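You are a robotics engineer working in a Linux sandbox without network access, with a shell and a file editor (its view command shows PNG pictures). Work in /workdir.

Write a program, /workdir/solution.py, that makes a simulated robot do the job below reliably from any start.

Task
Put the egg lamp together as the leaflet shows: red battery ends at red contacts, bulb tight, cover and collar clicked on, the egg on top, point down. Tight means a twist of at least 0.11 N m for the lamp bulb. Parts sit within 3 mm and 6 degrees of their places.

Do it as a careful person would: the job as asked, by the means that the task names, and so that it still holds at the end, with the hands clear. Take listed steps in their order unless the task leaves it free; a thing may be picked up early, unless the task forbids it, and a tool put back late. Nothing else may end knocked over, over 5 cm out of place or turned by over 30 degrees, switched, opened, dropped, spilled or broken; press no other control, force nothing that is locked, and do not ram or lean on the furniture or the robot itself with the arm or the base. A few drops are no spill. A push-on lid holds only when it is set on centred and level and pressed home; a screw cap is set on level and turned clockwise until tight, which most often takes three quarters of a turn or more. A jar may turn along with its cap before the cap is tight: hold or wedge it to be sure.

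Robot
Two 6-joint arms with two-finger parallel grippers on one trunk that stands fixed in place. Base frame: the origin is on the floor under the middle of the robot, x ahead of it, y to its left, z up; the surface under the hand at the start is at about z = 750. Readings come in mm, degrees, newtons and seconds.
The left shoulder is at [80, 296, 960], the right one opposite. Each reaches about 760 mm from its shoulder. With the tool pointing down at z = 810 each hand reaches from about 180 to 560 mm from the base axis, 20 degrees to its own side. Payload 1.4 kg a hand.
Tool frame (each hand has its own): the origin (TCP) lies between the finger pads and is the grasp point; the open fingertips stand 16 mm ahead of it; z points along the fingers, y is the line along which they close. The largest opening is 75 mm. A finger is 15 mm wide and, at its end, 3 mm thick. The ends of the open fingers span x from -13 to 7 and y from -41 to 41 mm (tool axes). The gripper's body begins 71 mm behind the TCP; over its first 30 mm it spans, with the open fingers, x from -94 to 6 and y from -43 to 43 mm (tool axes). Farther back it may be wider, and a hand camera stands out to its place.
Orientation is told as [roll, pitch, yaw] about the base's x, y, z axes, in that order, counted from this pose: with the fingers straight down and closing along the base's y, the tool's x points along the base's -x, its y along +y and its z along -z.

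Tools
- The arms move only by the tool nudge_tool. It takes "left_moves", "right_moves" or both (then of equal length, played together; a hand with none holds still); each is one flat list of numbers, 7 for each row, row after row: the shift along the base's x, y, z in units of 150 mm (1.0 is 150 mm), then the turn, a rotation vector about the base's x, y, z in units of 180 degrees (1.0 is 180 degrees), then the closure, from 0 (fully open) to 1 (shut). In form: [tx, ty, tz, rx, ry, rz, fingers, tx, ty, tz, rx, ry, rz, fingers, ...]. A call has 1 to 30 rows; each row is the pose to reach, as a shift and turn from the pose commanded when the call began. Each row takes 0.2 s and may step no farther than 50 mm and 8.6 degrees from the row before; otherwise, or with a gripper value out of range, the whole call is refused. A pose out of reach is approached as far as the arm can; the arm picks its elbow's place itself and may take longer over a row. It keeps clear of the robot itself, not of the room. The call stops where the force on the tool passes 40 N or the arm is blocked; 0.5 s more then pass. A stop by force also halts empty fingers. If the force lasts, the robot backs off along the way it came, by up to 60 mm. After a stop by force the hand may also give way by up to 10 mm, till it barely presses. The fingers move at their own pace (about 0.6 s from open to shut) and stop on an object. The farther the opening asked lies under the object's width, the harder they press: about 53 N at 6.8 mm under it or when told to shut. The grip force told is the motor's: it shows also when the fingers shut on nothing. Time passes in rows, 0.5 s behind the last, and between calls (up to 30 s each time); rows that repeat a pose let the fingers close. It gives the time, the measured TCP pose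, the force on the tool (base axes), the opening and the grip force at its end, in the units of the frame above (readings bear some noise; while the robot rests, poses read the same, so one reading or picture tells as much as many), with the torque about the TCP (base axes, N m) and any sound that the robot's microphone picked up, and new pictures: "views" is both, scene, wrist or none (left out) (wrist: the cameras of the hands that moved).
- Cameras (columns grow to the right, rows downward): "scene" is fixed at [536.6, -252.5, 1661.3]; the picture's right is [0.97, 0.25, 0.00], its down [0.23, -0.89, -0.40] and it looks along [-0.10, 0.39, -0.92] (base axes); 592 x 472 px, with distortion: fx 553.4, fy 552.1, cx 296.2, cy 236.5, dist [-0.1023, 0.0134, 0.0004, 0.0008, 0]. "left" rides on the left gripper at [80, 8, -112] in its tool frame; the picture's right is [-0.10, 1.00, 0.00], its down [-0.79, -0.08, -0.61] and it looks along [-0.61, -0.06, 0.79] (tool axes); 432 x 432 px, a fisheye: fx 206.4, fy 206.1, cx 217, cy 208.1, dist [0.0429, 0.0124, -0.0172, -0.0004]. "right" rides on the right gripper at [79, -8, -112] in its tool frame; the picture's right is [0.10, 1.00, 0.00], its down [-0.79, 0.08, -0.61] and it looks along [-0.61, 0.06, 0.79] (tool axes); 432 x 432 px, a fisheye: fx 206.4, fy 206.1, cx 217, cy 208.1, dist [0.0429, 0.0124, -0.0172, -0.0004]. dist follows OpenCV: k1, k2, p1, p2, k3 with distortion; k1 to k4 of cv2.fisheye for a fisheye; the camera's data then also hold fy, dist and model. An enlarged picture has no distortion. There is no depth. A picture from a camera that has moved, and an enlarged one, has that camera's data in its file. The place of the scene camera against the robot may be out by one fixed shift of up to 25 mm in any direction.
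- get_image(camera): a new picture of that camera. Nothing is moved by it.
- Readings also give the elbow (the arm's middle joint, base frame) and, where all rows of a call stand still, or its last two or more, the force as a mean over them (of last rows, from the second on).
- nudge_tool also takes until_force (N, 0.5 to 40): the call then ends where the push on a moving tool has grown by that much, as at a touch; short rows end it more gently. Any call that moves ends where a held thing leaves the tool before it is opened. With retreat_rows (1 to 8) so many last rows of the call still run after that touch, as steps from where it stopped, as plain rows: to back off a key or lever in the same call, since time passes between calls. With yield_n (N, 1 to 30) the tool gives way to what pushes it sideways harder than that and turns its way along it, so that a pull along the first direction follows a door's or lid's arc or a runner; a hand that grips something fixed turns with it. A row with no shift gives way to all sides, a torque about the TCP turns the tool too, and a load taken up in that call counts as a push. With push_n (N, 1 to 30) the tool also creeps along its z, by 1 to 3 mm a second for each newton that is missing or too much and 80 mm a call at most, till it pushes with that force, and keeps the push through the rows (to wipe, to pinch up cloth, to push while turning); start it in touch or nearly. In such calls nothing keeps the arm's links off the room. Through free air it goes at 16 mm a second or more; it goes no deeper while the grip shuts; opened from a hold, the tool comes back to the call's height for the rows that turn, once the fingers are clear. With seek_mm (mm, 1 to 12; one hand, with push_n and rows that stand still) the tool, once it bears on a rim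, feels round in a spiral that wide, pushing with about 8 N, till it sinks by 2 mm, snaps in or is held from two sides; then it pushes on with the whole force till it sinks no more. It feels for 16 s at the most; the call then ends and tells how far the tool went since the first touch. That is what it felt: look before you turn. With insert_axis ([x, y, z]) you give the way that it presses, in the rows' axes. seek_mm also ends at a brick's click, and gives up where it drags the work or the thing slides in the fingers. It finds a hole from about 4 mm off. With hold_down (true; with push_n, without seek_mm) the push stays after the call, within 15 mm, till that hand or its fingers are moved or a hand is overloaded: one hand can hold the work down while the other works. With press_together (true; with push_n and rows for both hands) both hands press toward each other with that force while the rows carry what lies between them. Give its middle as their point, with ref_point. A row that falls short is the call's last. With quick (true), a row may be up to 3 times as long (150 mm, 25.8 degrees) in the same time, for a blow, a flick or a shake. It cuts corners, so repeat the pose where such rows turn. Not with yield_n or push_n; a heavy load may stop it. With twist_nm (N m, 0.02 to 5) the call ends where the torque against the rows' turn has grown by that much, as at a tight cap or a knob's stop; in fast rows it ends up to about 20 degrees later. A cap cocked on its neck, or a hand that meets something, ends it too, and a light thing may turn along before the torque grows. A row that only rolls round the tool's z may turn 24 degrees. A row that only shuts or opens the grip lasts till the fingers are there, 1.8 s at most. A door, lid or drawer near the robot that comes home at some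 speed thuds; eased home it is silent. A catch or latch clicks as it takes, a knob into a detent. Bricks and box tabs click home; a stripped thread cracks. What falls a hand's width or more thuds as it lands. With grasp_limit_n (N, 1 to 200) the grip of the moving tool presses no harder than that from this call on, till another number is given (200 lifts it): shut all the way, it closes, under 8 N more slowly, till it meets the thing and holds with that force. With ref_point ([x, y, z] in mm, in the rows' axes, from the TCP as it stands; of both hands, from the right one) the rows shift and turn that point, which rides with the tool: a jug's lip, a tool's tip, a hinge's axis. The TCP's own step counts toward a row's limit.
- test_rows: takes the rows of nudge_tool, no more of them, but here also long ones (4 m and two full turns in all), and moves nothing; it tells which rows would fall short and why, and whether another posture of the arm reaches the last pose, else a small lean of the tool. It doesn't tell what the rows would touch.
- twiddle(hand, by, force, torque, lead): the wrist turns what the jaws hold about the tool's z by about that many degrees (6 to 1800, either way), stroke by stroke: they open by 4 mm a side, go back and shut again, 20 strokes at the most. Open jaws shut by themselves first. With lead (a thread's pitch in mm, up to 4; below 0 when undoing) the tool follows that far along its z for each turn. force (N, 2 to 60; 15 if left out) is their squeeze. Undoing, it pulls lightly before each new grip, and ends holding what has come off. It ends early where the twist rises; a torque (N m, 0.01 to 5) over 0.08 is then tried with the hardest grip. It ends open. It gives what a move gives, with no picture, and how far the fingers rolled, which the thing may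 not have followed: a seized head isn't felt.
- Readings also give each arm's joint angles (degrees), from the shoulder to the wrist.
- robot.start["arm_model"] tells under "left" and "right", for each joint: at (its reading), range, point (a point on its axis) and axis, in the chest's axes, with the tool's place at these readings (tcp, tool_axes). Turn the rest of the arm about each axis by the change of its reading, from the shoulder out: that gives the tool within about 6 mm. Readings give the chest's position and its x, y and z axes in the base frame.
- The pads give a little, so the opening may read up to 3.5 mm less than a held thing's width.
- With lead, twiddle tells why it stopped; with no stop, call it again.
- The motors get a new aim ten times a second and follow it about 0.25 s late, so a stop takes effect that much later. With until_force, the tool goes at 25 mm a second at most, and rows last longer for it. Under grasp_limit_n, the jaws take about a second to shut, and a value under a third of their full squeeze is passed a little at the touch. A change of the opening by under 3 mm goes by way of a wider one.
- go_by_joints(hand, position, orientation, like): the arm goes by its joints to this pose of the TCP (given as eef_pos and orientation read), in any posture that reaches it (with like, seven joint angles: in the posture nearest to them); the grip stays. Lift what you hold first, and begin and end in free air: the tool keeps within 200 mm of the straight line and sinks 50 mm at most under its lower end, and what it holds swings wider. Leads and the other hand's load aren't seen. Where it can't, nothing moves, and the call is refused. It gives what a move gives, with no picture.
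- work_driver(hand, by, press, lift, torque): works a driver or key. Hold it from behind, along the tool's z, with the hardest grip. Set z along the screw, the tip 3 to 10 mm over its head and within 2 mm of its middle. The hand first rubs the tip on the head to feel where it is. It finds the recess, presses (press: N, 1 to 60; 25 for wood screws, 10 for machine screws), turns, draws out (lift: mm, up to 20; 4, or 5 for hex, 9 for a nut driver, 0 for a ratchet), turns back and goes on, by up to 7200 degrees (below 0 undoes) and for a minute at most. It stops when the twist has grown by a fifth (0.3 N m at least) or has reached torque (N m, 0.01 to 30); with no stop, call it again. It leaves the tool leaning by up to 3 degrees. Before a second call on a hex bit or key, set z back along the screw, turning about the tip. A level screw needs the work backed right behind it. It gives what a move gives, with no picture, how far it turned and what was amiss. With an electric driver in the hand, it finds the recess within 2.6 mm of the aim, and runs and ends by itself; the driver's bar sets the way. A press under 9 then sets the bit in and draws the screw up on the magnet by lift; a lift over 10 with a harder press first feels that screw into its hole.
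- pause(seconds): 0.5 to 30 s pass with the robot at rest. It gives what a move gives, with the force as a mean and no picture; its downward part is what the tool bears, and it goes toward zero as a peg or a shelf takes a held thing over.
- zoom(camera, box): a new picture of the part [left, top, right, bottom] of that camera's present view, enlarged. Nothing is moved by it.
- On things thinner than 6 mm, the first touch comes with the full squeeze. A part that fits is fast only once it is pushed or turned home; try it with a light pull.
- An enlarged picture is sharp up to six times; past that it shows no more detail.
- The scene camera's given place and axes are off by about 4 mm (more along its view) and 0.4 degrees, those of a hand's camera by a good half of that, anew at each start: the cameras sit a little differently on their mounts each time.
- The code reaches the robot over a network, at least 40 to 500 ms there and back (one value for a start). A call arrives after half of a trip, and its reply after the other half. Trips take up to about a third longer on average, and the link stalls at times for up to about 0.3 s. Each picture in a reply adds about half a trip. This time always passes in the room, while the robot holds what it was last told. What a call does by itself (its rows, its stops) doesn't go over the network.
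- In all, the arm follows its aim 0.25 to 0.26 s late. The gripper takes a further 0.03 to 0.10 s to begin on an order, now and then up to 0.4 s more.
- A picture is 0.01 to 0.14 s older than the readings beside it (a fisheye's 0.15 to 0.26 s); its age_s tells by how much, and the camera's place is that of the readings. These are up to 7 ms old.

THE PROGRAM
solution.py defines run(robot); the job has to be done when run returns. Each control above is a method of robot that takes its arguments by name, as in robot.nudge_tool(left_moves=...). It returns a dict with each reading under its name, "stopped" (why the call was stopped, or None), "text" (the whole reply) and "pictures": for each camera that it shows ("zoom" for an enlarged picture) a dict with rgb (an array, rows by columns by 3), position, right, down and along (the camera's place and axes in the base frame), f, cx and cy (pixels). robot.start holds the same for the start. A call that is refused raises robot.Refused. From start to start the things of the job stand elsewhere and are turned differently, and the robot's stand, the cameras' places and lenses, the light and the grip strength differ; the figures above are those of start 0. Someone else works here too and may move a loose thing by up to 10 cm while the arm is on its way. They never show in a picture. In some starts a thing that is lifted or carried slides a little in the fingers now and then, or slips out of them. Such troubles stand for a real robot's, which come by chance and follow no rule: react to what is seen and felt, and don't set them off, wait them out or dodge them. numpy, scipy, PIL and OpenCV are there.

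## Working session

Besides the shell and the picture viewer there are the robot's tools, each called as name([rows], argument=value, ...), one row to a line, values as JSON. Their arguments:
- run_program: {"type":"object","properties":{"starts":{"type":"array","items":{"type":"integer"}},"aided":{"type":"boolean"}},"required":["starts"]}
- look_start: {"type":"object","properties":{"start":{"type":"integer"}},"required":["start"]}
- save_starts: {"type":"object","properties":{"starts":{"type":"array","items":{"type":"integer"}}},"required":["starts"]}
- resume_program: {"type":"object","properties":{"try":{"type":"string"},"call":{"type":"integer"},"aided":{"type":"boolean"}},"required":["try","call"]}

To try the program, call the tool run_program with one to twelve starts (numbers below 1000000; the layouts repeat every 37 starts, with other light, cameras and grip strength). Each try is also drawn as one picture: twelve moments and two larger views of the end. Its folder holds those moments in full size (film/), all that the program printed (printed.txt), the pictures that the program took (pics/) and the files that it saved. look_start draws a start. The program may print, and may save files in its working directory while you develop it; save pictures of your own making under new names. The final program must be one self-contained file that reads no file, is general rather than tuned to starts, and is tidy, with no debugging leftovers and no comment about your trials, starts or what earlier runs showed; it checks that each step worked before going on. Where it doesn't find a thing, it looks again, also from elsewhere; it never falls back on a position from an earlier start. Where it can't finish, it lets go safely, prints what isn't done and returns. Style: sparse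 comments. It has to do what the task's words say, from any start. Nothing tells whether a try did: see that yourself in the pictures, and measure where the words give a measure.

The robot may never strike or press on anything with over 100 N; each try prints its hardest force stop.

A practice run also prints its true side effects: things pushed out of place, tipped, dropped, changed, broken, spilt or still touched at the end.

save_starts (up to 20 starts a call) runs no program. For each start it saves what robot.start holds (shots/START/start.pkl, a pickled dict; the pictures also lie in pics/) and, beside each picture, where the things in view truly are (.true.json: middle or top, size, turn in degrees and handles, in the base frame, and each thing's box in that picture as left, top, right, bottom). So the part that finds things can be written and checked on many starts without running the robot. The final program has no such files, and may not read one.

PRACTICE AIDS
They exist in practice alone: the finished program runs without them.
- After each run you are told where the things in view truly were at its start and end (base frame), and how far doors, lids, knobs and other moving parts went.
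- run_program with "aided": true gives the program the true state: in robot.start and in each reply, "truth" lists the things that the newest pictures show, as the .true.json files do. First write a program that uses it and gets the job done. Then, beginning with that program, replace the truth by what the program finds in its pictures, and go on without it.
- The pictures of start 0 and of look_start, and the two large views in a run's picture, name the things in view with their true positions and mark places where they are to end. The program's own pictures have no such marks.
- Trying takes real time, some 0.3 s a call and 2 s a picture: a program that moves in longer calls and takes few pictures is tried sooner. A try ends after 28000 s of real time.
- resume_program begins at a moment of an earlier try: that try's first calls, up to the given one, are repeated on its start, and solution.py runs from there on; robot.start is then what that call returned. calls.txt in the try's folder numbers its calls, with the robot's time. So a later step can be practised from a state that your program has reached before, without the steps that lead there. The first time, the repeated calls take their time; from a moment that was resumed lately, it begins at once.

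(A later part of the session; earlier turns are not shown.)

```bash
cd /workdir; grep -v -E 'sight|search|register' runs/008_start0/out.txt | head -20 | cut -c1-200; grep -E 'search|edge' runs/008_start{1,12,16}/out.txt | cut -c1-75 | awk '{print $4,$5,$6}' | tr '\n' ' '; echo; sed -n '/search bulb/,$p' runs/008_start1/out.txt | cut -c1-230;  sed -n '/search bulb/,$p' runs/008_start12/out.txt | cut -c1-200 | head -90
```

```text
1 t3/4 l 10 at [258.6 455.7 976.4] q [-30  -3 108  70  90 -50] lag [-2.   0.9  0.1  0.1  0.3  0.4] F [ 0.4 -0.1  1. ] w 75.3 0.0  
2 t6/8 r 14 at [ 273.8 -437.6  977.5] q [-25  -3 108  70  91 -49] lag [ 0.4 -0.9  1.2 -0.4  0.3 -0.5] F [ 0.8 -0.1 -0.1] w 74.9 0.0  
4 t13/20 l 15 at [398.3 113.2 962.8] q [29 37 60 83 90  1] lag [ 2.9 -1.5  1.3 -0.4 -0.3 -0.2] F [-2.1  0.  -0.7] w 75.3 0.0  
7 t18/28 l 13 at [410.6 139.8 916.4] q [19 31 79 70 90 61] lag [ 0.4  0.1  1.4  0.2  0.4 -0.3] F [0.6 0.1 1.1] w 75.3 0.1  
   9 fingers left True [0.92] d[ 1.  -3.5 -1.6  0.   0.  -0. ]
10 t27/46 l 13 at [328.  146.7 923.9] q [ 28  -2 121  36  88   2] lag [ 0.3  0.2 -0.6  0.   0.3  0.5] F [ 0.8 -0.5 -0.1] w 75.3 0.1  
12 t33/56 l 13 at [373.2 103.2 915.3] q [ 36  28  84  67  88 -60] lag [ 0.9 -1.2  0.3 -0.1 -0.3  0.3] F [-0.6  1.3 -0.6] w 75.3 0.1  
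14 t39/67 l 16 at [246.7 455.4 982.9] q [-30  -3 107  70  90 -50] lag [ 0.8  0.8  2.6  0.1 -0.2 -0.3] F [0.3 0.3 1.2] w 75.3 0.1  
15 t44/75 r 22 at [347.1  91.9 959.2] q [54 45 46 71 90  1] lag [-2.7  0.7  3.7 -0.1  0.1  0.1] F [-1.6 -1.7 -1.3] w 74.9 0.0  
18 t49/85 r 13 at [393.9  99.8 914.5] q [45 58 34 77 89 63] lag [-0.4 -1.  -0.5 -0.3 -0.   0.2] F [0.4 1.9 0.2] w 74.9 0.1  
   20 fingers right True [0.91] d[-1.4  1.2  3.   0.   0.  -0. ]
21 t59/106 r 12 at [381.9 -39.4 919.3] q [36 26 88 48 90 -5] lag [-2.8  0.1 -2.1  0.2  0.4 -0.1] F [-1.  -0.4  0.3] w 74.9 0.0  
23 t65/117 r 12 at [397.   -3.9 914.9] q [ 43  46  55  74  92 -59] lag [ 0.2  0.6 -0.1  0.3  0.1 -0.4] F [-0.6 -1.2  0.1] w 74.9 0.0  
   24 edge [0.88] d[-0.   0.  -1.3  0.   0.  -0.1] -44.723945413355665 171.77413674938853
25 t88/165 r 16 at [612.  -14.6 814.9] q [ 29  64  60  10 104   5] lag [ 0.9 -1.7  1.9 -0.3  0.2  0.5] F [-0.5 -0.3  0.4] w 65.0 0.2  
27 t92/172 r 9 at [640.9  -6.7 789.2] q [ 29  80  34  20 104   5] lag [-2.  -0.7 -3.1 -0.5  0.4 -0.1] F [ 3.4  1.9 -0.7] w 65.0 0.0  
29 t95/178 r 9 at [549.4 -51.9 914.5] q [24 53 49 49 88 22] lag [ 0.1 -0.4 -0.7 -0.2 -0.5  0. ] F [ 2.8  1.1 -0.6] w 65.0 0.0  
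31 t99/185 r 12 at [538.2 -27.  915.9] q [ 31  60  34  60  92 -31] lag [ 0.4  1.   0.8  0.5 -0.  -0.2] F [0.7 0.3 0.6] w 65.0 0.1  
Traceback (most recent call last):
  File "solution.py", line 1475, in run
base True [0.78] [0.83] d[-0.2 -0.1 scale True [0.91] collar True [0.83] battery True [0.77] battery True [0.74] lens True [0.74] cover True [0.69, chimney True [0.73] egg True [0.8] bulb True [0.82] base True [0.77] [0.87] d[ 0.1 scale True [0.91] collar True [0.86] battery True [0.75] battery True [0.78] lens True [0.74] cover True [0.8] chimney True [0.74] egg True [0.75] bulb True [0.77] base True [0.64, base True [0.79] [0.83] d[-2.5 -2.5 scale True [0.93] collar True [0.83] battery True [0.79] battery True [0.76] lens True [0.77] cover True [0.72] chimney True [0.73] egg True [0.84] bulb True [0.77] 
   24 search bulb True [0.82] d[ 0.8 -0.4 -0.6 -0.8  0.2  6.7] |err [ 0.7  0.7 -0.1] tilt 0.9 true [326.0, 35.0, 784.0] t0 y-46.0
25 t89/165 r 13 at [ 567.9 -111.4  823.6] q [21 56 59 34 88 -4] lag [-0.9 -1.1  1.1 -0.4  0.   0.1] F [ 0.4 -1.3  0.5] w 64.8 0.0  
   26 sight right base True [0.77] d[ 0.2  1.9  1.3  0.   0.1 -0.3] |err [0.7 0.7 0.5] tilt 0.0 true [642.0, -62.0, 774.0] t0 y-142.0
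27 t92/171 r 7 at [ 583.1 -101.9  797. ] q [21 63 52 34 88 -3] lag [ 0.7  0.1  1.6  0.  -0.2  0.2] F [-2.9 -1.1 -0.7] w 64.8 0.0  
   28 sight right base True [0.77] d[-0.4  0.6  0.3  0.   0.1  0.1] |err [0.4 1.1 0.5] tilt 0.0 true [642.0, -62.0, 774.0] t0 y-142.0
29 t94/175 r 1 at [ 581.8 -102.2  794.8] q [21 63 52 34 88 -3] lag [-0.2 -0.6 -0.5 -0.2 -0.1  0. ] F [1.  0.7 3.5] w 64.8 0.0  
30 t96/178 r 1 at [ 581.7 -102.   795. ] q [21 63 53 33 88 -3] lag [-0.3 -0.4 -0.4 -0.1 -0.5 -0.3] F [1.6 0.9 2.2] w 46.3 51.2 {'grasp_limit_n': 200} 
31 t101/191 r 20 at [ 441.2 -148.4  796.7] q [ 22  31 114   2  89   0] lag [13.1  2.5  1.6  1.2 -2.6 -2.1] F [5.8 1.2 0.2] w 45.5 47.2  
32 t102/194 r 1 at [ 434.9 -149.9  795.9] q [ 22  30 115   3  89  -1] lag [-6.3 -1.6 -0.9 -0.4  0.8  0.9] F [3.1 1.1 1.8] w 65.1 0.0  
33 t104/197 r 6 at [ 411.9 -158.4  818.5] q [ 23  24 118   8  89  -1] lag [-13.9  -2.8  -4.8  -1.2   2.5   1.1] F [ 1.4  1.2 -0.5] w 65.1 0.1  
   34 sight right base True [0.76] d[-1.6  1.5  1.2 -0.2  0.2  4.5] |err [0.9 1.1 0.5] tilt 0.0 true [503.0, -107.0, 774.0] t0 y-139.0
base |err [0.9 1.1 0.5] tilt 0.0 true [503.0, -107.0, 774.0] t0 y-139.0 419.4961995043339
END 34 200
   24 search bulb True [0.77] d[-0.6 -0.1 -0.5 -1.3  0.6  8.1] |err [-0.  -0.7 -0. ] tilt 1.4 true [438.0, 67.0, 784.0] t0 y-10.0
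25 t89/151 r 14 at [607.1  -9.2 816. ] q [29 61 59 17 99 10] lag [-0.3  0.5  2.7 -0.1  0.3  0.6] F [-0.4  0.3  0.5] w 9.6 0.0  
   26 sight right base True [0.68, 0.67, 0.58] d[-0.4 -0.7  1.4  0.2 -0.   0.1] |err [ 1.2 -0.6  0.5] tilt 0.0 true [708.0, -8.0, 774.0] t0 y34.0
27 t92/157 r 6 at [627.1  -4.5 796.7] q [28 68 49 19 99 11] lag [ 1.2  1.   2.6  0.2 -0.4 -0.1] F [-2.4 -1.4  0.9] w 9.6 0.0  
   28 sight right base True [0.66, 0.66, 0.55] d[-0.2 -1.8  0.3 -0.   0.1 -0.1] |err [ 0.9 -2.3  0.5] tilt 0.0 true [708.0, -8.0, 774.0] t0 y34.0
29 t94/162 r 1 at [626.6  -6.2 795.7] q [28 68 49 19 99 11] lag [ 0.9  0.7  1.7  0.1 -0.  -0.1] F [0.8 1.1 2.4] w 9.6 0.1  
30 t96/165 r 1 at [626.5  -6.3 795.5] q [28 68 50 18 99 11] lag [ 0.8  0.7  1.4  0.2 -0.3 -0. ] F [-0.4  1.   4. ] w 9.6 0.0  
31 t98/167 r 1 at [628.1  -6.8 795.4] q [28 68 51 17 99 11] lag [ 2.5  0.2  1.2  0.6 -0.9 -0.1] F [3.  2.1 2.2] w 9.8 0.0  
32 t100/170 r 1 at [627.6  -6.6 795.2] q [28 68 50 18 99 11] lag [ 2.   0.4  1.1  0.2 -0.6 -0.1] F [-1.   0.4  1.8] w 3.6 53.1 {'grasp_limit_n': 200} 
33 t103/177 r 10 at [572.1 -31.7 797.1] q [29 52 84 -2 99 11] lag [ 9.8  2.8  2.9  1.  -2.5  0.5] F [ 7.6  2.4 -1.1] w 3.5 53.0  
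34 t104/180 r 1 at [566.1 -33.1 794.6] q [ 29  51  84   0 100  11] lag [-6.  -1.4 -2.4 -0.6  1.4 -0.3] F [1.6 0.4 0.8] w 9.3 0.0  
35 t107/183 r 5 at [539.8 -42.3 805.8] q [ 29  46  91   1 100  11] lag [-13.   -5.2  -9.4  -1.4   3.3  -0.1] F [ 1.2  0.1 -0.6] w 9.3 0.1  
   36 sight right base False [0.38, 0.37, 0.36] d[ 3.6 -1.7  1.1  0.1 -0.1 -1.6] |err [ 3.9 -9.3  0.5] tilt 0.0 true [653.0, -24.0, 774.0] t0 y44.0
37 t110/189 r 7 at [580.7 -66.1 910. ] q [20 57 39 55 86 27] lag [-10.9  -7.5  -4.8  -0.8   3.2   0.9] F [-1.9 -1.4 -0.1] w 9.3 0.0  
39 t115/196 r 12 at [561.4 -43.9 904.6] q [ 29  53  47  51  94 -25] lag [-13.   -4.6 -10.2  -3.1   2.1  -1.2] F [2.7 1.9 0. ] w 9.3 0.2  
   41 search base True [0.64, 0.4, 0.33] d[ 3.9 -2.  -0.8  0.1  0.1 -3.1] |err [1.9 0.7 0.5] tilt 0.0 true [653.0, -24.0, 774.0] t0 y44.0
42 t124/213 r 9 at [550.4 -40.3 813.3] q [28 59 55 41 96 12] lag [-12.3  -4.4  -5.   -1.6   3.1   0. ] F [-0.6 -0.5  1.4] w 9.3 0.2  
   43 sight right base True [0.73, 0.73, 0.59] d[-0.5 -2.2 -0.3  0.1  0.1 -0.6] |err [ 1.6 -1.2  0.5] tilt 0.0 true [653.0, -24.0, 774.0] t0 y44.0
44 t127/218 r 6 at [558.6 -39.5 793.7] q [27 65 49 42 96 13] lag [-16.7  -6.   -1.4  -1.7   3.9  -0.2] F [-4.7 -2.5  9.5] w 9.3 0.1  
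   45 sight right base True [0.71, 0.71, 0.58] d[-0.6 -0.7 -1.2  0.1  0.2  0. ] |err [ 1.1 -1.7  0.5] tilt 0.0 true [653.0, -24.0, 774.0] t0 y44.0
46 t130/224 r 5 at [564.6 -37.4 794.3] q [27 65 49 41 95 12] lag [-10.2  -3.4  -0.9  -0.9   2.7   0.3] F [-6.6 -1.9 13.8] w 9.3 0.2  
47 t132/228 r 3 at [574.5 -34.  794.1] q [27 65 50 37 96 12] lag [-0.1  0.  -1.3 -0.1  0.1  0.1] F [-7.4 -2.3 13.6] w 9.3 0.1  
48 t134/230 r 1 at [574.6 -34.  794.3] q [27 65 50 37 96 12] lag [ 0.   0.  -1.1 -0.1  0.1 -0. ] F [-9.4 -2.9 11.6] w 9.3 0.0  
49 t136/232 r 1 at [574.5 -34.5 794.8] q [27 65 50 37 96 12] lag [-0.1 -0.5 -0.6 -0.2 -0.1  0. ] F [-10.5  -3.7  13. ] w 3.5 53.2 {'grasp_limit_n': 200} 
50 t139/236 r 9 at [543.2 -54.2 797.9] q [27 49 84 11 97 11] lag [31.2  8.6  2.   2.4 -7.7 -0.3] F [ 4.9  2.5 -0.2] w 3.6 52.9  
51 t140/239 r 1 at [537.7 -55.7 797.2] q [27 48 84 12 97 11] lag [-5.6 -1.5 -0.6 -0.5  1.2  0.2] F [2.4 1.  0.5] w 9.8 0.1  
52 t142/241 r 5 at [512.6 -65.4 811.8] q [27 43 89 16 97 12] lag [-14.8  -6.8  -6.9  -1.5   3.8  -0. ] F [ 1.1  0.8 -1.1] w 9.8 0.1  
   53 sight right base True [0.53, 0.33, 0.32] d[-9.6 15.5  1.7 -0.1 -0.1 10.7] |err [-0.3  0.9  0.5] tilt 0.0 true [620.0, -29.0, 774.0] t0 y58.0
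54 t147/248 r 6 at [583.2 -11.5 826.4] q [28 56 65 20 92  3] lag [-16.4  -7.1  -2.9  -1.8   3.8  -0.4] F [ 0.6  0.  -0.1] w 64.9 0.1  
   55 sight right base True [0.77] d[ 0.6  0.3 -0.1  0.1  0.1  2.6] |err [0.4 1.1 0.5] tilt 0.0 true [620.0, -29.0, 774.0] t0 y58.0
56 t151/255 r 10 at [614.7   7.4 793.4] q [28 70 45 25 90  1] lag [-16.1  -4.6  -0.5  -1.8   3.4  -0.3] F [-4.8 -2.   5.1] w 64.9 0.1  
   57 sight right base True [0.71, 0.53, 0.44] d[-0.6 -2.3 -0.9 -0.1  0.2 -0.1] |err [ 0.1 -0.9  0.5] tilt 0.0 true [620.0, -29.0, 774.0] t0 y58.0
58 t154/261 r 4 at [631.   10.8 794.7] q [27 72 43 22 89  1] lag [ 0.6  0.9  0.6 -0.   0.2 -0.1] F [-2.1 -1.1  2.2] w 64.9 0.1  
59 t156/263 r 1 at [631.5  10.9 794.6] q [27 71 44 20 89  1] lag [ 1.1  1.   0.5  0.2 -0.3 -0.1] F [-1.7  0.   4.3] w 64.9 0.1  
60 t158/267 r 1 at [633.4  10.8 795. ] q [27 71 46 18 89  1] lag [ 3.1  1.   0.8  0.6 -1.2 -0.1] F [0.8 1.7 2. ] w 64.9 0.1  
61 t159/270 r 1 at [633.3  10.6 794.9] q [27 71 45 19 89  1] lag [ 3.   0.7  0.7  0.6 -1.  -0.2] F [-0.1  1.4  4.2] w 46.5 52.8 {'grasp_limit_n': 200} 
62 t164/279 r 17 at [595.9 -64.1 794.5] q [ 15  70  44  42  49 -53] lag [ 0.4  5.   0.3  1.  -0.3 -0.8] F [ 0.2  3.7 -0.5] w 46.3 51.3  
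63 t166/281 r 1 at [595.2 -66.4 794.5] q [ 15  70  44  43  49 -55] lag [-0.8 -2.3  0.1 -0.  -0.2  0.9] F [1.7 0.7 2.8] w 65.2 0.1  
64 t169/286 r 9 at [ 586.6 -106.7  820.8] q [ 11  64  49  48  49 -60] lag [-2.1 -7.1 -8.4 -1.6  0.5  0.6] F [ 0.2  0.8 -1. ] w 65.2 0.1  
   65 sight right base True [0.53, 0.44, 0.35] d[-4.6 -3.1  0.3  0.2  0.4 -6.5] |err [ 2.  -0.6  0.5] tilt 0.0 true [610.0, -106.0, 774.0] t0 y101.0
66 t175/295 r 12 at [574.8 -74.  819.5] q [22 59 55 39 88  1] lag [-3.7 -8.  -3.  -0.3  1.8  1. ] F [-0.9  0.1  0.9] w 65.2 0.1  
   67 sight right base True [0.83] d[-0.9 -1.7 -0.2 -0.2  0.1 -1.6] |err [ 1.4 -1.8  0.5] tilt 0.0 true [610.0, -106.0, 774.0] t0 y101.0
68 t178/301 r 7 at [588.3 -70.  794.5] q [22 66 48 40 90  2] lag [-5.3 -9.  -0.7 -0.5  1.9  1. ] F [-5.2 -1.9  7. ] w 65.1 0.0  
   69 sight right base True [0.79] d[-0.8  0.4 -0.9 -0.   0.  -0. ] |err [ 0.7 -1.4  0.5] tilt 0.0 true [610.0, -106.0, 774.0] t0 y101.0
70 t181/306 r 3 at [590.9 -62.8 795.2] q [23 66 47 39 90  3] lag [-2.  -2.3 -0.1 -0.4  0.9  0.6] F [-3.3 -3.1  6.4] w 65.0 0.1  
71 t182/308 r 1 at [593.9 -59.5 795.3] q [23 66 47 37 91  4] lag [ 1.1  1.  -0.1 -0.  -0.2 -0.3] F [-1.9 -2.2  3.4] w 65.1 0.0  
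72 t184/311 r 1 at [594.3 -59.4 795.5] q [23 65 49 36 91  4] lag [ 1.5  1.1  0.1  0.3 -0.8 -0.3] F [ 0.5 -0.6  7.2] w 65.0 0.0  
73 t186/314 r 1 at [595.6 -57.4 795.3] q [23 66 48 36 91  4] lag [ 2.8  3.  -0.1  0.3 -0.8 -0.2] F [-5.4 -3.9  6.1] w 46.2 53.4 {'grasp_limit_n': 200} 
74 t191/326 r 20 at [553.7 -83.3 796.1] q [ 19  52  76  23  72 -26] lag [14.6 13.4  0.5  3.5 -3.1 -1.2] F [3.6 3.9 0.1] w 45.6 52.7  
75 t193/328 r 1 at [548.3 -84.8 796. ] q [ 19  52  76  25  72 -27] lag [-5.5 -1.5  0.1 -0.6  1.2  1.4] F [-2.5  0.6  1.5] w 65.4 0.2  
76 t195/332 r 6 at [ 532.4 -105.5  814.6] q [ 18  47  80  28  72 -28] lag [-10.1  -8.3  -7.1  -2.2   2.7   0.6] F [ 1.5  0.4 -1. ] w 65.5 0.0  
   77 sight right base True [0.83] d[-6.8 -7.1  0.5 -0.1  0.1 -5.4] |err [ 3.2 -0.5  0.5] tilt 0.0 true [583.0, -121.0, 774.0] t0 y126.0
78 t201/342 r 12 at [532.1 -89.2 820. ] q [23 60 50 56 96 27] lag [-10.9 -10.2  -2.7   1.    3.6   0.9] F [-0.4  0.3  0.1] w 65.5 0.1  
   79 sight right base True [0.79] d[-2.8  0.3 -0.1 -0.2 -0.   0.1] |err [ 0.7 -0.1  0.5] tilt 0.0 true [583.0, -121.0, 774.0] t0 y126.0
80 t205/348 r 7 at [536.5 -89.4 794.6] q [23 64 49 54 96 27] lag [-13.8 -10.   -0.6   0.8   4.1   0.5] F [-3.3 -1.   4.6] w 65.5 0.0  
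   81 sight right base True [0.78] d[ 0.4 -2.2 -0.6 -0.   0.  -0.2] |err [ 1.1 -2.1  0.5] tilt 0.0 true [583.0, -121.0, 774.0] t0 y126.0
82 t208/355 r 5 at [538.6 -85.1 795.5] q [23 64 48 54 98 27] lag [-12.2  -3.8   0.2  -0.4   3.    1.1] F [-1.8 -2.1 10.4] w 65.1 0.0  
83 t210/359 r 4 at [549.  -81.8 795.3] q [24 65 48 52 99 27] lag [-1.7 -0.6 -0.2 -0.4  0.4  0.6] F [-1.6 -2.6 11. ] w 65.1 0.1  
84 t212/362 r 1 at [551.5 -82.1 794.9] q [23 65 48 51 99 27] lag [ 0.8 -0.9 -0.6 -0.1 -0.   0.1] F [-3.5 -2.4 10.2] w 65.2 0.0  
85 t213/365 r 1 at [554.3 -80.9 795. ] q [24 65 47 51 99 28] lag [ 3.6  0.3 -0.6  0.  -0.6 -0.8] F [-6.8 -2.8  8.3] w 45.9 53.1 {'grasp_limit_n': 200} 
86 t218/374 r 20 at [ 573.  -118.3  794.5] q [ 16  80  18  75  68 -67] lag [ 27.7   1.8  -1.2   3.   -0.  -15.1] F [ 1.8 -0.9  3.6] w 45.9 52.7  right hand out of reach, approached as far as the arm c
87 t220/376 r 1 at [ 574.4 -116.3  795.3] q [ 16  81  14  77  67 -69] lag [ 1.4  2.   0.8  0.4 -0.8  2.1] F [ 1.5 -0.3  3. ] w 64.8 0.1  
Traceback (most recent call last):
  File "solution.py", line 1475, in run
    try: (globals().get('experiment') or _run)(rb)
         ~~~~~~~~~~~~~~~~~~~~~~~~~~~~~~~~~~~~~^^^^
  File "solution.py", line 1480, in experiment
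    j.draw_base_near()
    ~~~~~~~~~~~~~~~~^^
  File "solution.py", line 1406, in draw_base_near
    if not self.drag_base(way, [BOSS_GRIP]):
           ~~~~~~~~~~~~~~^^^^^^^^^^^^^^^^^^
  File "solution.py", line 1378, in drag_base
    self.release(arm, stand.opening)
    ~~~~~~~~~~~~^^^^^^^^^^^^^^^^^^^^
  File "solution.py", line 1322, in release
    arm.slide(backed(arm.aim, stand_off(thing, hold)), step=6, rest=2)
    ~~~~~~~~~^^^^^^^^^^^^^^^^^^^^^^^^^^^^^^^^^^^^^^^^^^^^^^^^^^^^^^^^^
  File "solution.py", line 918, in slide
    raise Trouble("a pose is out of reach")
<run_path>.Trouble: a pose is out of reach

END 87 376
```

View /workdir/runs/008_start0/film.png

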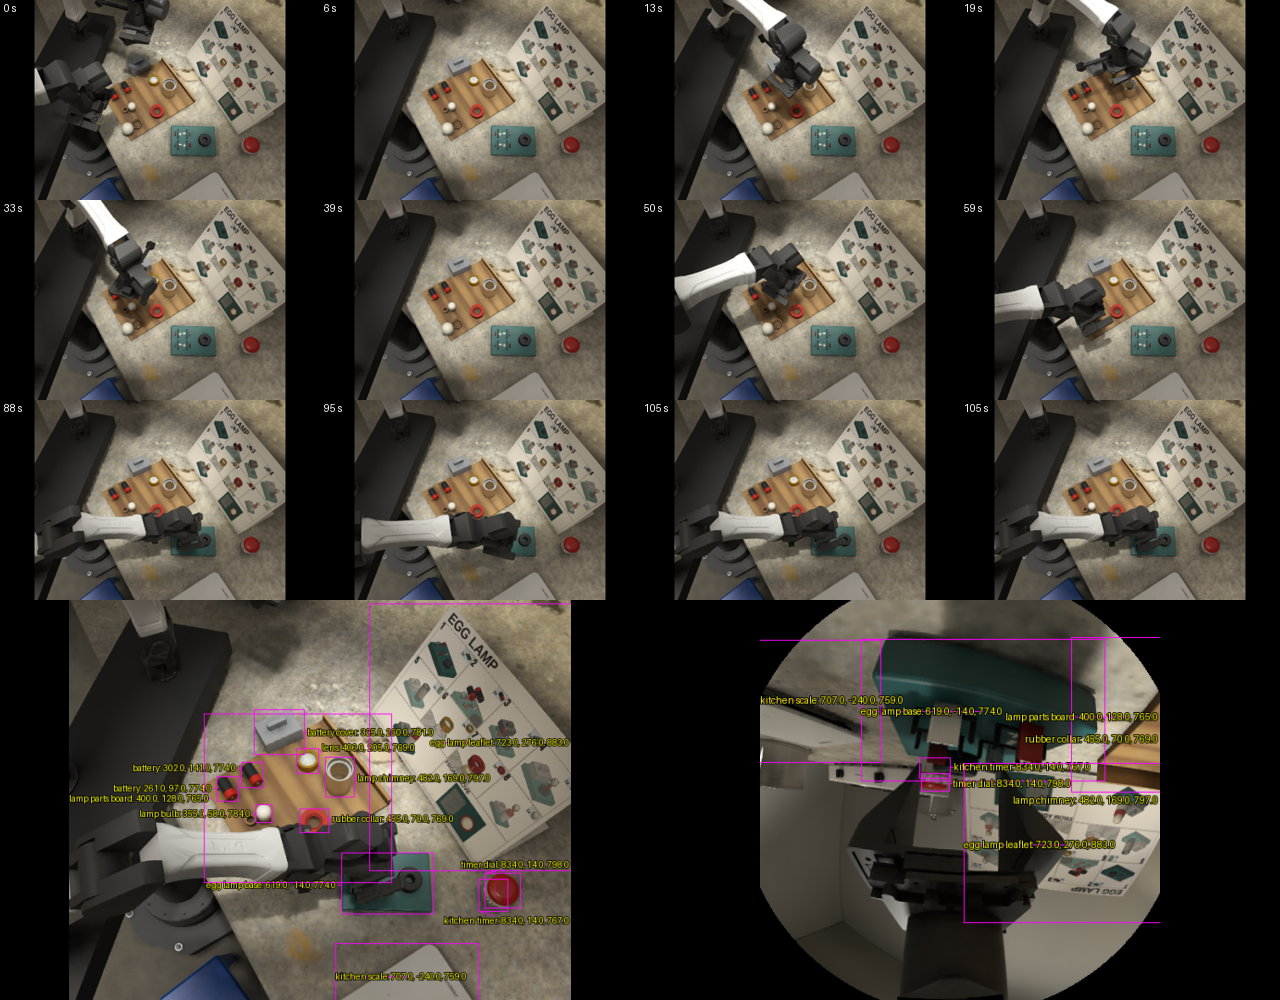

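```bash
cd /workdir && ls && wc -l src/* exp/* && cat mk.sh && cat src/a_kin.py src/b_cam.py src/c_shape.py
```

```text
__pycache__
c1.py
dev.py
exp
g1.py
g10.py
g11.py
g2.py
g3.py
g4.py
g5.py
g6.py
g7.py
g8.py
g9.py
k0.py
k1.py
mk.sh
mont.py
pics
replay.py
runs
shots
solution.py
src
start0
t1.py
t2.py
tab.py
tmp
  143 src/a_kin.py
   69 src/b_cam.py
  179 src/c_shape.py
  118 src/d_parts.py
  213 src/e_fit.py
  213 src/f_world.py
  150 src/g_see.py
  138 src/h_plan.py
  187 src/i_job.py
   64 exp/common.py
   17 exp/e1.py
   27 exp/e2.py
   34 exp/e3.py
   33 exp/e4.py
    4 exp/e5.py
   67 exp/harness.py
 1656 total
#!/bin/sh
# mk.sh [exp]  -> solution.py with harness ; mk.sh final -> clean
cd /workdir
if [ "$1" = final ]; then cat src/*.py > solution.py; else cat src/*.py exp/harness.py ${1:+exp/$1.py} > solution.py; fi
python3 -m py_compile solution.py
import math
from collections import namedtuple
from functools import lru_cache

import cv2
import numpy as np
from scipy import linalg, ndimage
from scipy.spatial import ConvexHull
from scipy.spatial.transform import Rotation

UP = np.array([0.0, 0.0, 1.0])
FINGERS_DOWN = np.diag([-1.0, 1.0, -1.0])


# ---------------------------------------------------------------- frames

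def rot(vector):
    """Rotation matrix of a rotation vector in degrees."""
    return cv2.Rodrigues(np.radians(np.asarray(vector, float)))[0]


def rotvec(R):
    return Rotation.from_matrix(R).as_rotvec(degrees=True)


def rx(a):
    c, s = math.cos(math.radians(a)), math.sin(math.radians(a))
    return np.array([[1, 0, 0], [0, c, -s], [0, s, c]])


def ry(a):
    c, s = math.cos(math.radians(a)), math.sin(math.radians(a))
    return np.array([[c, 0, s], [0, 1, 0], [-s, 0, c]])


def rz(a):
    c, s = math.cos(math.radians(a)), math.sin(math.radians(a))
    return np.array([[c, -s, 0], [s, c, 0], [0, 0, 1]])


def pose(p=(0, 0, 0), R=None):
    T = np.eye(4)
    T[:3, 3] = p
    if R is not None:
        T[:3, :3] = R
    return T


def inv(T):
    return pose(-T[:3, :3].T @ T[:3, 3], T[:3, :3].T)


def apply(T, points):
    return np.asarray(points, float) @ T[:3, :3].T + T[:3, 3]


def shifted(T, by):
    return pose(T[:3, 3] + by, T[:3, :3])


def unit(v):
    v = np.asarray(v, float)
    return v / (np.linalg.norm(v, axis=-1, keepdims=True) + 1e-12)


def norm(v):
    return float(np.linalg.norm(v))


def wrap(a, period=360.0):
    return (a + period / 2) % period - period / 2


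def yaw_of(T):
    return math.degrees(math.atan2(T[1, 0], T[0, 0]))


def angle(a, b):
    return math.degrees(math.atan2(norm(np.cross(a, b)), float(np.dot(a, b))))


def swing(a, b):
    """The least rotation that takes direction a to direction b."""
    return rot(unit(np.cross(a, b)) * angle(a, b))


def between(A, B, t):
    turn = rotvec(B[:3, :3] @ A[:3, :3].T)
    return pose(A[:3, 3] + t * (B[:3, 3] - A[:3, 3]), rot(turn * t) @ A[:3, :3])


# ---------------------------------------------------------------- arm kinematics

SIDE = {"left": -1.0, "right": 1.0}
JOINT_MIN = np.array([-148.0, -88, 22, -88, 2, -118])
JOINT_MAX = np.array([173.0, 118, 175, 88, 178, 118])
UPPER_ARM = 264.0
FOREARM = np.array([245.0, 0, 60])
WRIST_DROP = 74.0
HAND = np.array([-44.0, 0, -166.3])


def shoulder(hand):
    return np.array([60.0, -300.0 * SIDE[hand], 960.0])


def chain(hand, q):
    """Points and axes of the six joints, and the tool's pose."""
    s = SIDE[hand]
    p0 = shoulder(hand)
    R0 = rz(s * q[0])
    p1 = p0 + 20 * R0[:, 0]
    p2 = p1 + UPPER_ARM * (R0 @ ry(q[1]))[:, 2]
    p3 = p2 + R0 @ ry(q[1] + q[2] - 90) @ FOREARM
    R3 = R0 @ ry(q[1] + q[2] + q[3] - 180)
    p4 = p3 - WRIST_DROP * R3[:, 2]
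    R5 = R3 @ rx(-s * (q[4] - 90)) @ rz(-s * q[5])
    axes = [s * UP, R0[:, 1], R0[:, 1], R0[:, 1], -s * R3[:, 0], -s * R5[:, 2]]
    return np.array([p0, p1, p2, p3, p4, p4]), np.array(axes), pose(p4 + R5 @ HAND, R5 @ FINGERS_DOWN)


def forward(hand, q):
    return chain(hand, q)[2]


def inverse(hand, T):
    """Elbow-up joint angles for a tool pose; beyond the arm's length the elbow is straight."""
    s = SIDE[hand]
    R5 = T[:3, :3] @ FINGERS_DOWN
    w = T[:3, 3] - R5 @ HAND - shoulder(hand)
    a0 = math.degrees(math.atan2(w[1], w[0]))
    M = rz(-a0) @ R5
    pitch = math.atan2(M[0, 2], M[2, 2])
    a4 = math.degrees(math.asin(max(-1.0, min(1.0, -M[1, 2]))))
    a5 = math.degrees(math.atan2(M[1, 0], M[1, 1]))
    r = math.hypot(w[0], w[1]) - 20 + WRIST_DROP * math.sin(pitch)
    z = w[2] + WRIST_DROP * math.cos(pitch)
    fore = norm(FOREARM)
    c = max(-1.0, min(1.0, (r * r + z * z - UPPER_ARM ** 2 - fore ** 2) / (2 * UPPER_ARM * fore)))
    bend = math.acos(c)
    q1 = math.degrees(math.atan2(r, z) - math.atan2(fore * math.sin(bend), UPPER_ARM + fore * c))
    q2 = math.degrees(bend + math.atan2(FOREARM[2], FOREARM[0]))
    return np.array([s * a0, q1, q2, math.degrees(pitch) + 180 - q1 - q2, 90 - s * a4, -s * a5])


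# ---------------------------------------------------------------- cameras

class View:
    """A picture with its lens model and the camera's pose T."""

    def __init__(self, picture):
        self.rgb = np.asarray(picture["rgb"], np.uint8)
        axes = np.array([picture["right"], picture["down"], picture["along"]], float).T
        u, _, vt = np.linalg.svd(axes)
        self.T = self.given = pose(picture["position"], u @ vt)
        self.f = np.array([picture["f"], picture.get("fy") or picture["f"]], float)
        self.c = np.array([picture["cx"], picture["cy"]], float)
        self.dist = None if picture.get("dist") is None else [float(k) for k in picture["dist"]]
        self.fisheye = picture.get("model") == "fisheye"
        self.size = np.array(self.rgb.shape[1::-1])
        self.screens, self.maps = [], {}

    def distort(self, a, b):
        if self.dist is None:
            return a, b
        k1, k2, p1, p2, k3 = self.dist
        r2 = a * a + b * b
        g = 1 + r2 * (k1 + r2 * (k2 + r2 * k3))
        return a * g + 2 * p1 * a * b + p2 * (r2 + 2 * a * a), b * g + p1 * (r2 + 2 * b * b) + 2 * p2 * a * b

    def stretch(self, theta):
        k, t = self.dist, theta * theta
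        return 1 + t * (k[0] + t * (k[1] + t * (k[2] + t * k[3])))

    def project(self, points):
        back = inv(self.T).astype(points.dtype)
        x, y, z = back[:3, :3] @ points.reshape(-1, 3).T + back[:3, 3:]
        if self.fisheye:
            r = np.sqrt(x * x + y * y) + 1e-6
            theta = np.minimum(np.arctan2(r, z), 1.45)
            gain = theta * self.stretch(theta) / r
            x, y = x * gain, y * gain
        else:
            z = np.maximum(z, 1.0)
            x, y = self.distort(np.clip(x / z, -3, 3), np.clip(y / z, -3, 3))
        (fx, fy), (cx, cy) = self.f.tolist(), self.c.tolist()
        return np.stack([x * fx + cx, y * fy + cy], -1).reshape(points.shape[:-1] + (2,))

    def rays(self, pixels):
        seen = (np.asarray(pixels, float) - self.c) / self.f
        if self.fisheye:
            r = np.linalg.norm(seen, axis=-1, keepdims=True) + 1e-9
            theta = np.minimum(r, 1.4)
            for _ in range(6):
                theta = np.minimum(r / self.stretch(theta), 1.4)
            d = np.concatenate([seen / r * np.sin(theta), np.cos(theta)], -1)
        else:
            x = seen
            for _ in range(6):
                x = x + seen - np.stack(self.distort(x[..., 0], x[..., 1]), -1)
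            d = unit(np.concatenate([x, np.ones_like(x[..., :1])], -1))
        return d @ self.T[:3, :3].T

    def scale(self, point):
        """Pixels per mm at a point."""
        return self.f[0] / norm(point - self.T[:3, 3])

    def inside(self, pixels, margin=2):
        ok = ((pixels >= margin) & (pixels <= self.size - 1 - margin)).all(-1)
        if self.fisheye:
            ok &= np.linalg.norm((pixels - self.c) / self.f, axis=-1) < 1.08
        return ok


# ---------------------------------------------------------------- solids and their outlines

def circle(r, z, step):
    a = np.linspace(0, 2 * np.pi, max(8, int(2 * np.pi * r / step)), endpoint=False)
    c, s = np.cos(a), np.sin(a)
    return np.c_[r * c, r * s, z + 0 * a], np.c_[-s, c, 0 * a]


def segment(a, b, step):
    a, b = np.asarray(a, float), np.asarray(b, float)
    n = max(1, int(norm(b - a) / step))
    return a + (b - a) * ((np.arange(n) + 0.5) / n)[:, None], np.tile(unit(b - a), (n, 1))


class Block:
    """A box whose edges are rounded by `bevel`."""

    def __init__(self, low, high, bevel=0.0, drawn=True):
        self.middle = (np.array(low) + np.array(high)) / 2.0
        self.half = abs(np.array(high) - np.array(low)) / 2.0
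        self.bevel, self.drawn = bevel, drawn

    def skin(self):
        ticks = [np.linspace(-1, 1, 2 + int(h / 6)) for h in self.half]
        P = np.stack(np.meshgrid(*ticks), -1).reshape(-1, 3)
        return self.middle + self.half * P[abs(P).max(1) == 1]

    def distance(self, P):
        d = abs(P - self.middle) - self.half
        return np.linalg.norm(np.maximum(d, 0), axis=-1) + np.minimum(d.max(-1), 0)

    def hides(self, P, eye, margin):
        d = eye - P + 1e-9
        half = self.half + margin - (self.bevel if margin < 0 else 0)
        a, b = (self.middle - half - P) / d, (self.middle + half - P) / d
        near, far = np.minimum(a, b).max(-1), np.maximum(a, b).min(-1)
        return (near < far) & (far > 0) & (near < 1)

    def edges(self, eye, step):
        if not self.drawn:
            return
        e = eye - self.middle
        for k in range(3):
            i, j = (k + 1) % 3, (k + 2) % 3
            for si, sj in ((1, 1), (1, -1), (-1, 1), (-1, -1)):
                faces = int(si * e[i] > self.half[i]) + int(sj * e[j] > self.half[j])
                if faces == 0 or (faces == 2 and self.bevel > 1.2):
                    continue
                out, along = np.zeros(3), np.zeros(3)
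                out[i], out[j], along[k] = si, sj, self.half[k] - self.bevel
                core = out * (self.half - self.bevel)
                n = unit(np.cross(along, e - core)) if faces == 1 else unit(out)
                p = self.middle + core + self.bevel * n * np.sign(n @ out)
                if along[k] > 2.5:
                    yield segment(p - along, p + along, step)


class Hull:
    """A convex solid that only hides things."""

    def __init__(self, corners):
        planes = np.unique(ConvexHull(corners).equations.round(4), axis=0)
        self.corners, self.normals, self.offsets = np.array(corners, float), planes[:, :3], planes[:, 3]

    def skin(self):
        one_end, other_end = np.split(self.corners, 2)
        return np.linspace(one_end, other_end, 7).reshape(-1, 3)

    def distance(self, P):
        return (P @ self.normals.T + self.offsets).max(-1)

    def hides(self, P, eye, margin):
        rate = (eye - P) @ self.normals.T + 1e-9
        t = (margin - P @ self.normals.T - self.offsets) / rate
        return np.where(rate < 0, t, 0).max(-1) < np.where(rate > 0, t, 1).min(-1)

    def edges(self, eye, step):
        return ()


class Turned:
    """A solid of revolution about z, from a closed (r, z) outline, with circles drawn at `rings`."""

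    CELL = 0.25

    def __init__(self, outline, rings=(), at=(0, 0, 0), drawn=True):
        self.outline = np.array(outline, float)
        self.rings, self.at, self.drawn = rings, np.array(at, float), drawn
        self.low = np.array([0.0, self.outline[:, 1].min() - 6])
        self.high = self.outline.max(0) + 6
        filled = np.zeros(((self.high - self.low) / self.CELL + 2).astype(int)[::-1], np.uint8)
        cv2.fillPoly(filled, [np.round((self.outline - self.low) / self.CELL).astype(np.int32)], 1)
        outside, inside = ndimage.distance_transform_edt(1 - filled), ndimage.distance_transform_edt(filled)
        self.field = (outside - np.maximum(inside - 1, 0)) * self.CELL
        self.span = math.hypot(2 * self.high[0] - 12, self.high[1] - self.low[1] - 12)

    def skin(self):
        runs = zip(self.outline, np.roll(self.outline, -1, 0))
        profile = np.concatenate([np.linspace(a, b, 1 + int(norm(b - a) / 10), endpoint=False) for a, b in runs])
        return np.concatenate([circle(r, z, 8)[0] for r, z in profile[::1 + len(profile) // 40]]) + self.at

    def distance(self, P):
        P = P - self.at
        rz_ = np.stack([np.hypot(P[..., 0], P[..., 1]), P[..., 2]], -1)
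        near = np.clip(rz_, self.low, self.high)
        i = np.round((near - self.low) / self.CELL).astype(int)
        return self.field[i[..., 1], i[..., 0]] + np.linalg.norm(rz_ - near, axis=-1)

    def hides(self, P, eye, margin):
        d = unit(eye - P)
        centre = self.at + UP * (self.low[1] + self.high[1]) / 2
        t = ((centre - P) * d).sum(-1)
        close = np.linalg.norm(P + d * np.maximum(t, 0)[:, None] - centre, axis=-1) < self.span / 2 + 3
        steps = np.maximum(t[close, None] + np.arange(-self.span / 2, self.span / 2, 1.5), 1.0)
        hidden = np.zeros(len(P), bool)
        hidden[close] = (self.distance(P[close, None] + d[close, None] * steps[..., None]) < margin).any(1)
        return hidden

    def silhouette(self, eye, step):
        """Outline of the convex hull: the points where planes through the eye touch it."""
        e = eye - self.at
        look = unit(UP * self.outline[:, 1].mean() - e)
        a = unit(np.cross(look, [0.01, 0.02, 1.0]))
        b = np.cross(look, a)
        turn = np.linspace(0, 2 * np.pi, 120, endpoint=False)
        ring = np.c_[np.cos(turn), np.sin(turn), 0 * turn]
        P = (self.outline[:, 0, None, None] * ring + self.outline[:, 1, None, None] * UP).reshape(-1, 3)
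        flat = np.c_[(P - e) @ a, (P - e) @ b] / ((P - e) @ look)[:, None] * norm(e)
        hull = cv2.convexHull(flat.astype(np.float32), returnPoints=False)[:, 0]
        hull = np.r_[hull, hull[0]]
        way = np.r_[0, np.cumsum(np.linalg.norm(np.diff(flat[hull], axis=0), axis=1))]
        at = np.linspace(0, way[-1], max(8, int(way[-1] / step)), endpoint=False)

        def along(values, s):
            return np.stack([np.interp(s % way[-1], way, v) for v in values[hull].T], -1)

        tangent = along(flat, at + 0.7) - along(flat, at - 0.7)
        return along(P, at) + self.at, unit(tangent @ np.array([a, b]))

    def edges(self, eye, step):
        if not self.drawn:
            return
        rim = self.silhouette(eye, step)
        yield rim
        for r, z in self.rings:
            P, tangent = circle(r, z, step)
            P = P + self.at
            apart = np.linalg.norm(unit(P - eye)[:, None] - unit(rim[0] - eye), axis=-1).min(1)
            own = apart * norm(eye - self.at) > 0.55 * step
            yield P[own], tangent[own]


class Shape:
    """Solids and printed lines that move as one; `paints` are colours with points that show them."""

    def __init__(self, solids, lines=(), step=2.0, paints=()):
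        self.solids, self.lines, self.step, self.paints = solids, lines, step, paints
        self.skin = np.concatenate([s.skin() for s in solids] or lines)
        self.bounds = Block(self.skin.min(0), self.skin.max(0))

    def distance(self, P):
        return np.min([s.distance(P) for s in self.solids], axis=0)

    def hides(self, P, eye, margin=-0.3):
        hidden = np.zeros(len(P), bool)
        for s in self.solids:
            hidden[~hidden] = s.hides(P[~hidden], eye, margin)
        return hidden

    def edges(self, eye, coarser=1.0):
        """Points and tangents of the edges that show from `eye`, in the shape's frame."""
        step = self.step * coarser
        runs = [run for s in self.solids for run in s.edges(eye, step)]
        runs += [segment(a, b, step / 2) for a, b in self.lines]
        P, tangent = np.concatenate([r[0] for r in runs]), np.concatenate([r[1] for r in runs])
        shown = ~self.hides(P, eye)
        return P[shown], tangent[shown]
```

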